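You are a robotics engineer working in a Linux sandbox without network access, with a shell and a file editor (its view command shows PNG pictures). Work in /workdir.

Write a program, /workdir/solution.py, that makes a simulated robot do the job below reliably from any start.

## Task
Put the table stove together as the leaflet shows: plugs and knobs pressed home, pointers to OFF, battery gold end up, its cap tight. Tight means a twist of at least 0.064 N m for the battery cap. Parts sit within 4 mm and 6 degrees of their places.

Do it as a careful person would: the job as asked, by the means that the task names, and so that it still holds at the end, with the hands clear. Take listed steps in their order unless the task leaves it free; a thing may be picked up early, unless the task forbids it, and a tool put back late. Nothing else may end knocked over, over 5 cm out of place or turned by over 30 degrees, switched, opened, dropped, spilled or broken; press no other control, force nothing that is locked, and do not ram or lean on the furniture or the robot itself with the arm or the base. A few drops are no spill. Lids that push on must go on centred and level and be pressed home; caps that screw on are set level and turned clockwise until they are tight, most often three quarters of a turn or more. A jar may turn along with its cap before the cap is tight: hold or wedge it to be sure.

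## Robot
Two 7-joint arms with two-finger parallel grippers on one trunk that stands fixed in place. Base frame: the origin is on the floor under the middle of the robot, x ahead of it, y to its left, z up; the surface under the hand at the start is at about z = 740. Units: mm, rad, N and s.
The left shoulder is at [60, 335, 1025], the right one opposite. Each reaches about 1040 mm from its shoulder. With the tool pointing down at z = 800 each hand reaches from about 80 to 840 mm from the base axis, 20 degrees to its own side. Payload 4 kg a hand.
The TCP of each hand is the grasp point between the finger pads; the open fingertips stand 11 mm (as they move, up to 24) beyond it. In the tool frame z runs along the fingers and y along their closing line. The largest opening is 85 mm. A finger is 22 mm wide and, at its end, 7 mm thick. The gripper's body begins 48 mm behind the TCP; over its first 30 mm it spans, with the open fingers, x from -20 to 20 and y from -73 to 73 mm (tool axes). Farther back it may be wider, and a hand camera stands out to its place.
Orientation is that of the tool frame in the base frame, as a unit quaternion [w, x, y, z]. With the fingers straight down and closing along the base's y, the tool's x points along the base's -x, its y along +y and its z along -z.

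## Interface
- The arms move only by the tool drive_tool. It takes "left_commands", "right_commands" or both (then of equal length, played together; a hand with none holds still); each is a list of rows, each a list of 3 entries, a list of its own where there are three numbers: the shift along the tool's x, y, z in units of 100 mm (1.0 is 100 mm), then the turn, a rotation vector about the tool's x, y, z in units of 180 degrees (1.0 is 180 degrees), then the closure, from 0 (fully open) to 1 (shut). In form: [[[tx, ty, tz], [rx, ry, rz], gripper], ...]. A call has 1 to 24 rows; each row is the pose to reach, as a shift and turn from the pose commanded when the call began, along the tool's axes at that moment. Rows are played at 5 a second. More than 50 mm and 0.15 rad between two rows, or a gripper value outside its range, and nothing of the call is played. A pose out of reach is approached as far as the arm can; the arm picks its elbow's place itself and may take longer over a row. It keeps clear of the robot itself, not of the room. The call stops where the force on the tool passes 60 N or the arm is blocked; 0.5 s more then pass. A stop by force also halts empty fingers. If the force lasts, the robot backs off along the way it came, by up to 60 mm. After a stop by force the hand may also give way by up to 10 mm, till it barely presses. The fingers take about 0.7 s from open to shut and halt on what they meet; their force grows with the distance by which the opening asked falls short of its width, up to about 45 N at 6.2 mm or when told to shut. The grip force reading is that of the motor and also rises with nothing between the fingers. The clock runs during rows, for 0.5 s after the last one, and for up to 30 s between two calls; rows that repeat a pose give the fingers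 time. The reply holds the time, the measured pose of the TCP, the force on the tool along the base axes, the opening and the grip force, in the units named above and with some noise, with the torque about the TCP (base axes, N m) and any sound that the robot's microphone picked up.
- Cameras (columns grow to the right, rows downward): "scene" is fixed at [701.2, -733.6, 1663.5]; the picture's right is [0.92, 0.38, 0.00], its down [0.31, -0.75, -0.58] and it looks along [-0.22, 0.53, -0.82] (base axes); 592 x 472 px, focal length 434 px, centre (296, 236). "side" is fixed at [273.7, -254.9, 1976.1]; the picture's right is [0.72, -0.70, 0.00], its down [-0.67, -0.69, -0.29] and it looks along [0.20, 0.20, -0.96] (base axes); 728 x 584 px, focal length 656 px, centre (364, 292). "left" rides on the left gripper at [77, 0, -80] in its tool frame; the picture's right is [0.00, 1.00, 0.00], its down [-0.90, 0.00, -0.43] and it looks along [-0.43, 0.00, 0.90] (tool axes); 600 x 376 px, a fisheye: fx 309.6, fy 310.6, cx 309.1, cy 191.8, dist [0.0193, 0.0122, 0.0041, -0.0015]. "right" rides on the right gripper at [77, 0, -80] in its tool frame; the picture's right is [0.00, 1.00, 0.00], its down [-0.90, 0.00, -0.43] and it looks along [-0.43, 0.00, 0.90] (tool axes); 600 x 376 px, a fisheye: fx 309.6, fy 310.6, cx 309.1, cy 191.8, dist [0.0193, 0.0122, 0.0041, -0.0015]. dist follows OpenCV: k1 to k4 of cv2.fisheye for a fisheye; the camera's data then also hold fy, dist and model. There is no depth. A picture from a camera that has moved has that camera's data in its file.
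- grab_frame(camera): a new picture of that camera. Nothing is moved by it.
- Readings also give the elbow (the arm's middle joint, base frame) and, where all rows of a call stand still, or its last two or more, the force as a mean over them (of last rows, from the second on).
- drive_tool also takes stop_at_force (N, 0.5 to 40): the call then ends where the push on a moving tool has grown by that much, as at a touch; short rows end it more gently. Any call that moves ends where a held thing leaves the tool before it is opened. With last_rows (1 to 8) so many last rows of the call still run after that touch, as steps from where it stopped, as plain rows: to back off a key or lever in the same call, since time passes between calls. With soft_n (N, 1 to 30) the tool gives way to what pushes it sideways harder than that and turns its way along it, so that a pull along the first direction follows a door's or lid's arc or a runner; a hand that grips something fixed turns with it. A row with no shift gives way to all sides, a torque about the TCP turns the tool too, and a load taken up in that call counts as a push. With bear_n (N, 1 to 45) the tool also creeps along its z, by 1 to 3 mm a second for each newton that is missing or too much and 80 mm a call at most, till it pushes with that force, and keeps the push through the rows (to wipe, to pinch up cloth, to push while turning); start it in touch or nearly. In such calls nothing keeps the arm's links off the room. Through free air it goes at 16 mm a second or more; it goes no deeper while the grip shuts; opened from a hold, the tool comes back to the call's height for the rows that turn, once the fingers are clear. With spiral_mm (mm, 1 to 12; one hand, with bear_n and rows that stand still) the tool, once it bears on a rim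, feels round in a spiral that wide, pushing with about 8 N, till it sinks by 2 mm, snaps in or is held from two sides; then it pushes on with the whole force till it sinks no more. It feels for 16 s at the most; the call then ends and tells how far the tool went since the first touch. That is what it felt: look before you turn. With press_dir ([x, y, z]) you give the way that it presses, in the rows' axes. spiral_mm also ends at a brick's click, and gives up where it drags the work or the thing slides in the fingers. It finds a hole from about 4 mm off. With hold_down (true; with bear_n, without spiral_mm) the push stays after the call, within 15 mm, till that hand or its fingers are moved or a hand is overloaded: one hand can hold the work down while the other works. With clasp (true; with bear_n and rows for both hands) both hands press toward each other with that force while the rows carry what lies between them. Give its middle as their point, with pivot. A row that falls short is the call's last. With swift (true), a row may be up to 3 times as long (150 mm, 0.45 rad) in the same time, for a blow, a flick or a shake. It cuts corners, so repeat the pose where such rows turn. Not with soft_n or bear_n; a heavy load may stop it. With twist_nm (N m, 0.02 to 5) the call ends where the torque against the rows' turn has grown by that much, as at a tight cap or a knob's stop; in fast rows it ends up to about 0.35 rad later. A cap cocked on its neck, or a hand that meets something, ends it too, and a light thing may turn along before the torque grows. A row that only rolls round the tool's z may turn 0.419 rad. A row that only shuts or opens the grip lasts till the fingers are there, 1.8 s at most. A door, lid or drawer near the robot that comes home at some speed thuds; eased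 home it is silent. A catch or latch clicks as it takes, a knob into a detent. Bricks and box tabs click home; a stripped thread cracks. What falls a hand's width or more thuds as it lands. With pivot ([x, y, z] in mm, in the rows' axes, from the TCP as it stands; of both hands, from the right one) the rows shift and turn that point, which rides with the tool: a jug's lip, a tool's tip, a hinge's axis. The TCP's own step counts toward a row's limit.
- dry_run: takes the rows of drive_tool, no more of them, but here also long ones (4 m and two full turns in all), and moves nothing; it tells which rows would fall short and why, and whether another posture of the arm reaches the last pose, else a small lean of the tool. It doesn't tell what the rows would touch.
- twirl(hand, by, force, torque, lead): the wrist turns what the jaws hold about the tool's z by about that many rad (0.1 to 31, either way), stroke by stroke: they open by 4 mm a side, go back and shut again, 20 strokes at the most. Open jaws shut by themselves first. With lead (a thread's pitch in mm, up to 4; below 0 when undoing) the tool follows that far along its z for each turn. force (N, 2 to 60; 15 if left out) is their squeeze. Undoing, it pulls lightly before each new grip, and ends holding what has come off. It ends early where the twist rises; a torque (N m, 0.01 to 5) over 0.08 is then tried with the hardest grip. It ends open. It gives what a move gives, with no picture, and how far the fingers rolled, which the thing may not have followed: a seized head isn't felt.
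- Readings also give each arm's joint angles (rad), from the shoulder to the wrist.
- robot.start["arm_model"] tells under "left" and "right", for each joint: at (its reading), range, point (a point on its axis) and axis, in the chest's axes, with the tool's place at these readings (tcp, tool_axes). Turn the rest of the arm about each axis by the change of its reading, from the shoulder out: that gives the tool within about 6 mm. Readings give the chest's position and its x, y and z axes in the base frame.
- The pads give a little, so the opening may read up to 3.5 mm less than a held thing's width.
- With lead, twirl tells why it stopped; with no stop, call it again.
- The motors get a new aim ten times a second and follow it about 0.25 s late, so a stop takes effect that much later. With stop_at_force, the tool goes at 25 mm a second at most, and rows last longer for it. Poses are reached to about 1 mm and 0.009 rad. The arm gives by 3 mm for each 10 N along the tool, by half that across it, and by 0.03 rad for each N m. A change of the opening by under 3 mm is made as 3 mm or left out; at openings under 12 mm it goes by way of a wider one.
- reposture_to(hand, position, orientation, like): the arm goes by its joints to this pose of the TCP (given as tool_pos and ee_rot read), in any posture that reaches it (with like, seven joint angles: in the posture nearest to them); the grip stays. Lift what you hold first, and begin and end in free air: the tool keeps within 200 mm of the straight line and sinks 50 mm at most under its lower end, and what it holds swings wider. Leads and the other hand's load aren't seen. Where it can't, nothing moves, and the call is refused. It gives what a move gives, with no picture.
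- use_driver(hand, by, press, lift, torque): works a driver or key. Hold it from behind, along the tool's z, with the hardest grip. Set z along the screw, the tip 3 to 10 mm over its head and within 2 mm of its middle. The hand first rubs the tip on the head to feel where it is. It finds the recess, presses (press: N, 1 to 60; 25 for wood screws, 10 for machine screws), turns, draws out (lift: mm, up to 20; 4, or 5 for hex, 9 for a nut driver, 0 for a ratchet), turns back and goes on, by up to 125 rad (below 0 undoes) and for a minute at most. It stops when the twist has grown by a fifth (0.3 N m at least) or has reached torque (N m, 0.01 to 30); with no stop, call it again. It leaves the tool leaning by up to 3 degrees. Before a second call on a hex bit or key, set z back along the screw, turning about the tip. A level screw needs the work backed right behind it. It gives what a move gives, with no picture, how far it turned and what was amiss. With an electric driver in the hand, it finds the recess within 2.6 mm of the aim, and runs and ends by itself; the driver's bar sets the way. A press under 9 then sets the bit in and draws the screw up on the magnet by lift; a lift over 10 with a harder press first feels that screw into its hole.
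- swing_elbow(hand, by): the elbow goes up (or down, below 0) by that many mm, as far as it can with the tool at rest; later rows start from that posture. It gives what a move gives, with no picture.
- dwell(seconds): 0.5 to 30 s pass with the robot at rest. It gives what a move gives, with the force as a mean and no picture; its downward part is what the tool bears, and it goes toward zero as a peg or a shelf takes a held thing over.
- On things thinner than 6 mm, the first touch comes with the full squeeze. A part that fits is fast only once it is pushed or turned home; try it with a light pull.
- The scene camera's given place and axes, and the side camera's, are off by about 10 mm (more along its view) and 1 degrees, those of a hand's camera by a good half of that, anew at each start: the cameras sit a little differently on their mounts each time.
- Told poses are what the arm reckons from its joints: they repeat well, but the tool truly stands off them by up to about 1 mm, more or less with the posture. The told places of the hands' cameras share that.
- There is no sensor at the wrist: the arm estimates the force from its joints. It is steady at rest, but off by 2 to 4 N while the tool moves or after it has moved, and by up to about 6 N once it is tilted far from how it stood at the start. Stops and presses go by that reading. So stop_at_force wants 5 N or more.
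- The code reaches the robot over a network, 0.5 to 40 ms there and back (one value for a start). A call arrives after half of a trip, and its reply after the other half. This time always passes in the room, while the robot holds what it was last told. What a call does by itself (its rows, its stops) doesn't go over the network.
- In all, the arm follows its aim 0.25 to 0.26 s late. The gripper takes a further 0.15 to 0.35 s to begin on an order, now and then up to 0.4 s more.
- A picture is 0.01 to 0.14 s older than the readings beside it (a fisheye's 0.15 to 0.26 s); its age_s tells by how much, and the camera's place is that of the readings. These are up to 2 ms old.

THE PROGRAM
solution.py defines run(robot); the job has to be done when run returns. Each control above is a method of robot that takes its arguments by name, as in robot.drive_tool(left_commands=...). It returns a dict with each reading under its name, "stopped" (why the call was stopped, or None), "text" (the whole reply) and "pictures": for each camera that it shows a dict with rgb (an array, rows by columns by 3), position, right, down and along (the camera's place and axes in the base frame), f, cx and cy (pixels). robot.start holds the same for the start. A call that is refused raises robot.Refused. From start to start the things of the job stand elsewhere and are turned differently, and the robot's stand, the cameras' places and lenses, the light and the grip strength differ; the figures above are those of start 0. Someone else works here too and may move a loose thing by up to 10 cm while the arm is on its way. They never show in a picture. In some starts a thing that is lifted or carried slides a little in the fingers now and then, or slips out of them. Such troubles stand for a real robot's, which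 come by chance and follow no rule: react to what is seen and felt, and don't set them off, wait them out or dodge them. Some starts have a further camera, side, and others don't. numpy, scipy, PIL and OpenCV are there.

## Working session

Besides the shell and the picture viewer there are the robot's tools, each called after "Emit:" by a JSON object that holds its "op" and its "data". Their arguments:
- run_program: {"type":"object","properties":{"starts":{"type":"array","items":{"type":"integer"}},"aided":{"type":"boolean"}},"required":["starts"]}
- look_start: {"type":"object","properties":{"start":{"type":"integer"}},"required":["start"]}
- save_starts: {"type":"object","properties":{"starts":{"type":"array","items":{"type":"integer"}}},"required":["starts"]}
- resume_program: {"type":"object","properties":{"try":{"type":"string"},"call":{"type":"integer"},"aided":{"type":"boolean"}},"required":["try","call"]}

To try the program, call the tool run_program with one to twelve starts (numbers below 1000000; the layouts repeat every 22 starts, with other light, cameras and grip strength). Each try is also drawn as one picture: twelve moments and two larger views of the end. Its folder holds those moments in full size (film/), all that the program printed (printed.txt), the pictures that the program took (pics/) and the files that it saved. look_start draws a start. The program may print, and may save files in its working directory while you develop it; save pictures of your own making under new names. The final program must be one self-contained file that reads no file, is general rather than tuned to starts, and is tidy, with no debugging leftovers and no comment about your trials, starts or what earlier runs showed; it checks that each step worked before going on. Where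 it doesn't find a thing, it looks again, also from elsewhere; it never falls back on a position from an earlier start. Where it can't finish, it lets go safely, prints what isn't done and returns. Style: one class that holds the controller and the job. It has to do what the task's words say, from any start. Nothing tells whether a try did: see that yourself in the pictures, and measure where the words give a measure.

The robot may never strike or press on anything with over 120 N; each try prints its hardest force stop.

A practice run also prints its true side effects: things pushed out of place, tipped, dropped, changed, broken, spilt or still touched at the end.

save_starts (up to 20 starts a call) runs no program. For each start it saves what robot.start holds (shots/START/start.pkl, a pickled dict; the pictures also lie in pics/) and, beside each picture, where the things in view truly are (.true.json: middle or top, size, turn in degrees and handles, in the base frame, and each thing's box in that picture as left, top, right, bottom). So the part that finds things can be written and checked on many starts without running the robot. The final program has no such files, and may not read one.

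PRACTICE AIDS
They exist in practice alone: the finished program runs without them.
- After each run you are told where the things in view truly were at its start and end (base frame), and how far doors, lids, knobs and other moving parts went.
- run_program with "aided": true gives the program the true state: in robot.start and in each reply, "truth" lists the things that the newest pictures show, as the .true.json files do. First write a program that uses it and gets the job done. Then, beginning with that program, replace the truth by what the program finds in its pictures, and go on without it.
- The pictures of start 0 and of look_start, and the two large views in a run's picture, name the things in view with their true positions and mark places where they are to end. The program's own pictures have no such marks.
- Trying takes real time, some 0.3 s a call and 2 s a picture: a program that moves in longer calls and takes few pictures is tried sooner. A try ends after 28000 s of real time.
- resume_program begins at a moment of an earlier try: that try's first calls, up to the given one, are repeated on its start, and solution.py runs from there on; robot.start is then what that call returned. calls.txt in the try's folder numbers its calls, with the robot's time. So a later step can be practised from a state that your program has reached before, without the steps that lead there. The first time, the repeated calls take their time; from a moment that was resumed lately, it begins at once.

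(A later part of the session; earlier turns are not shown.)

View /workdir/tmp/a.png

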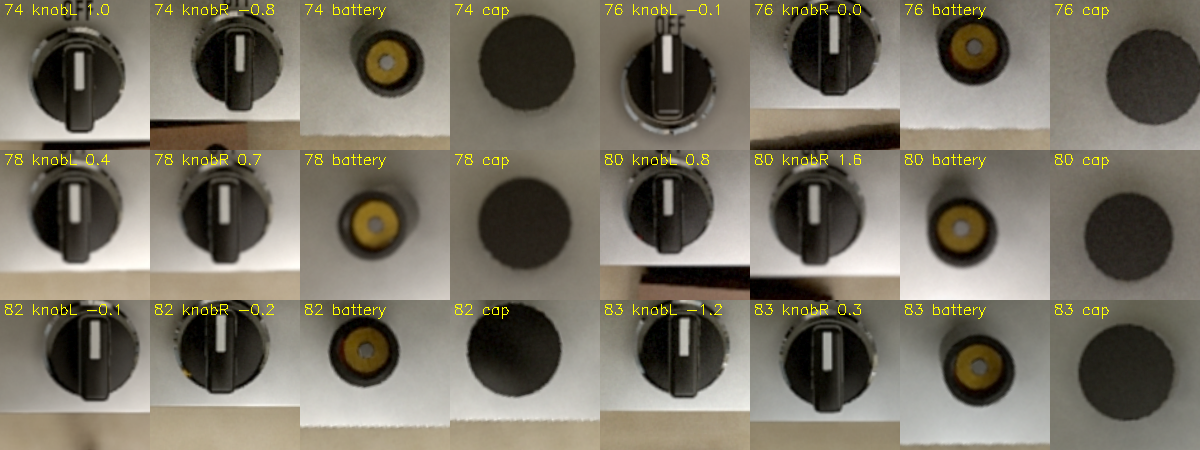

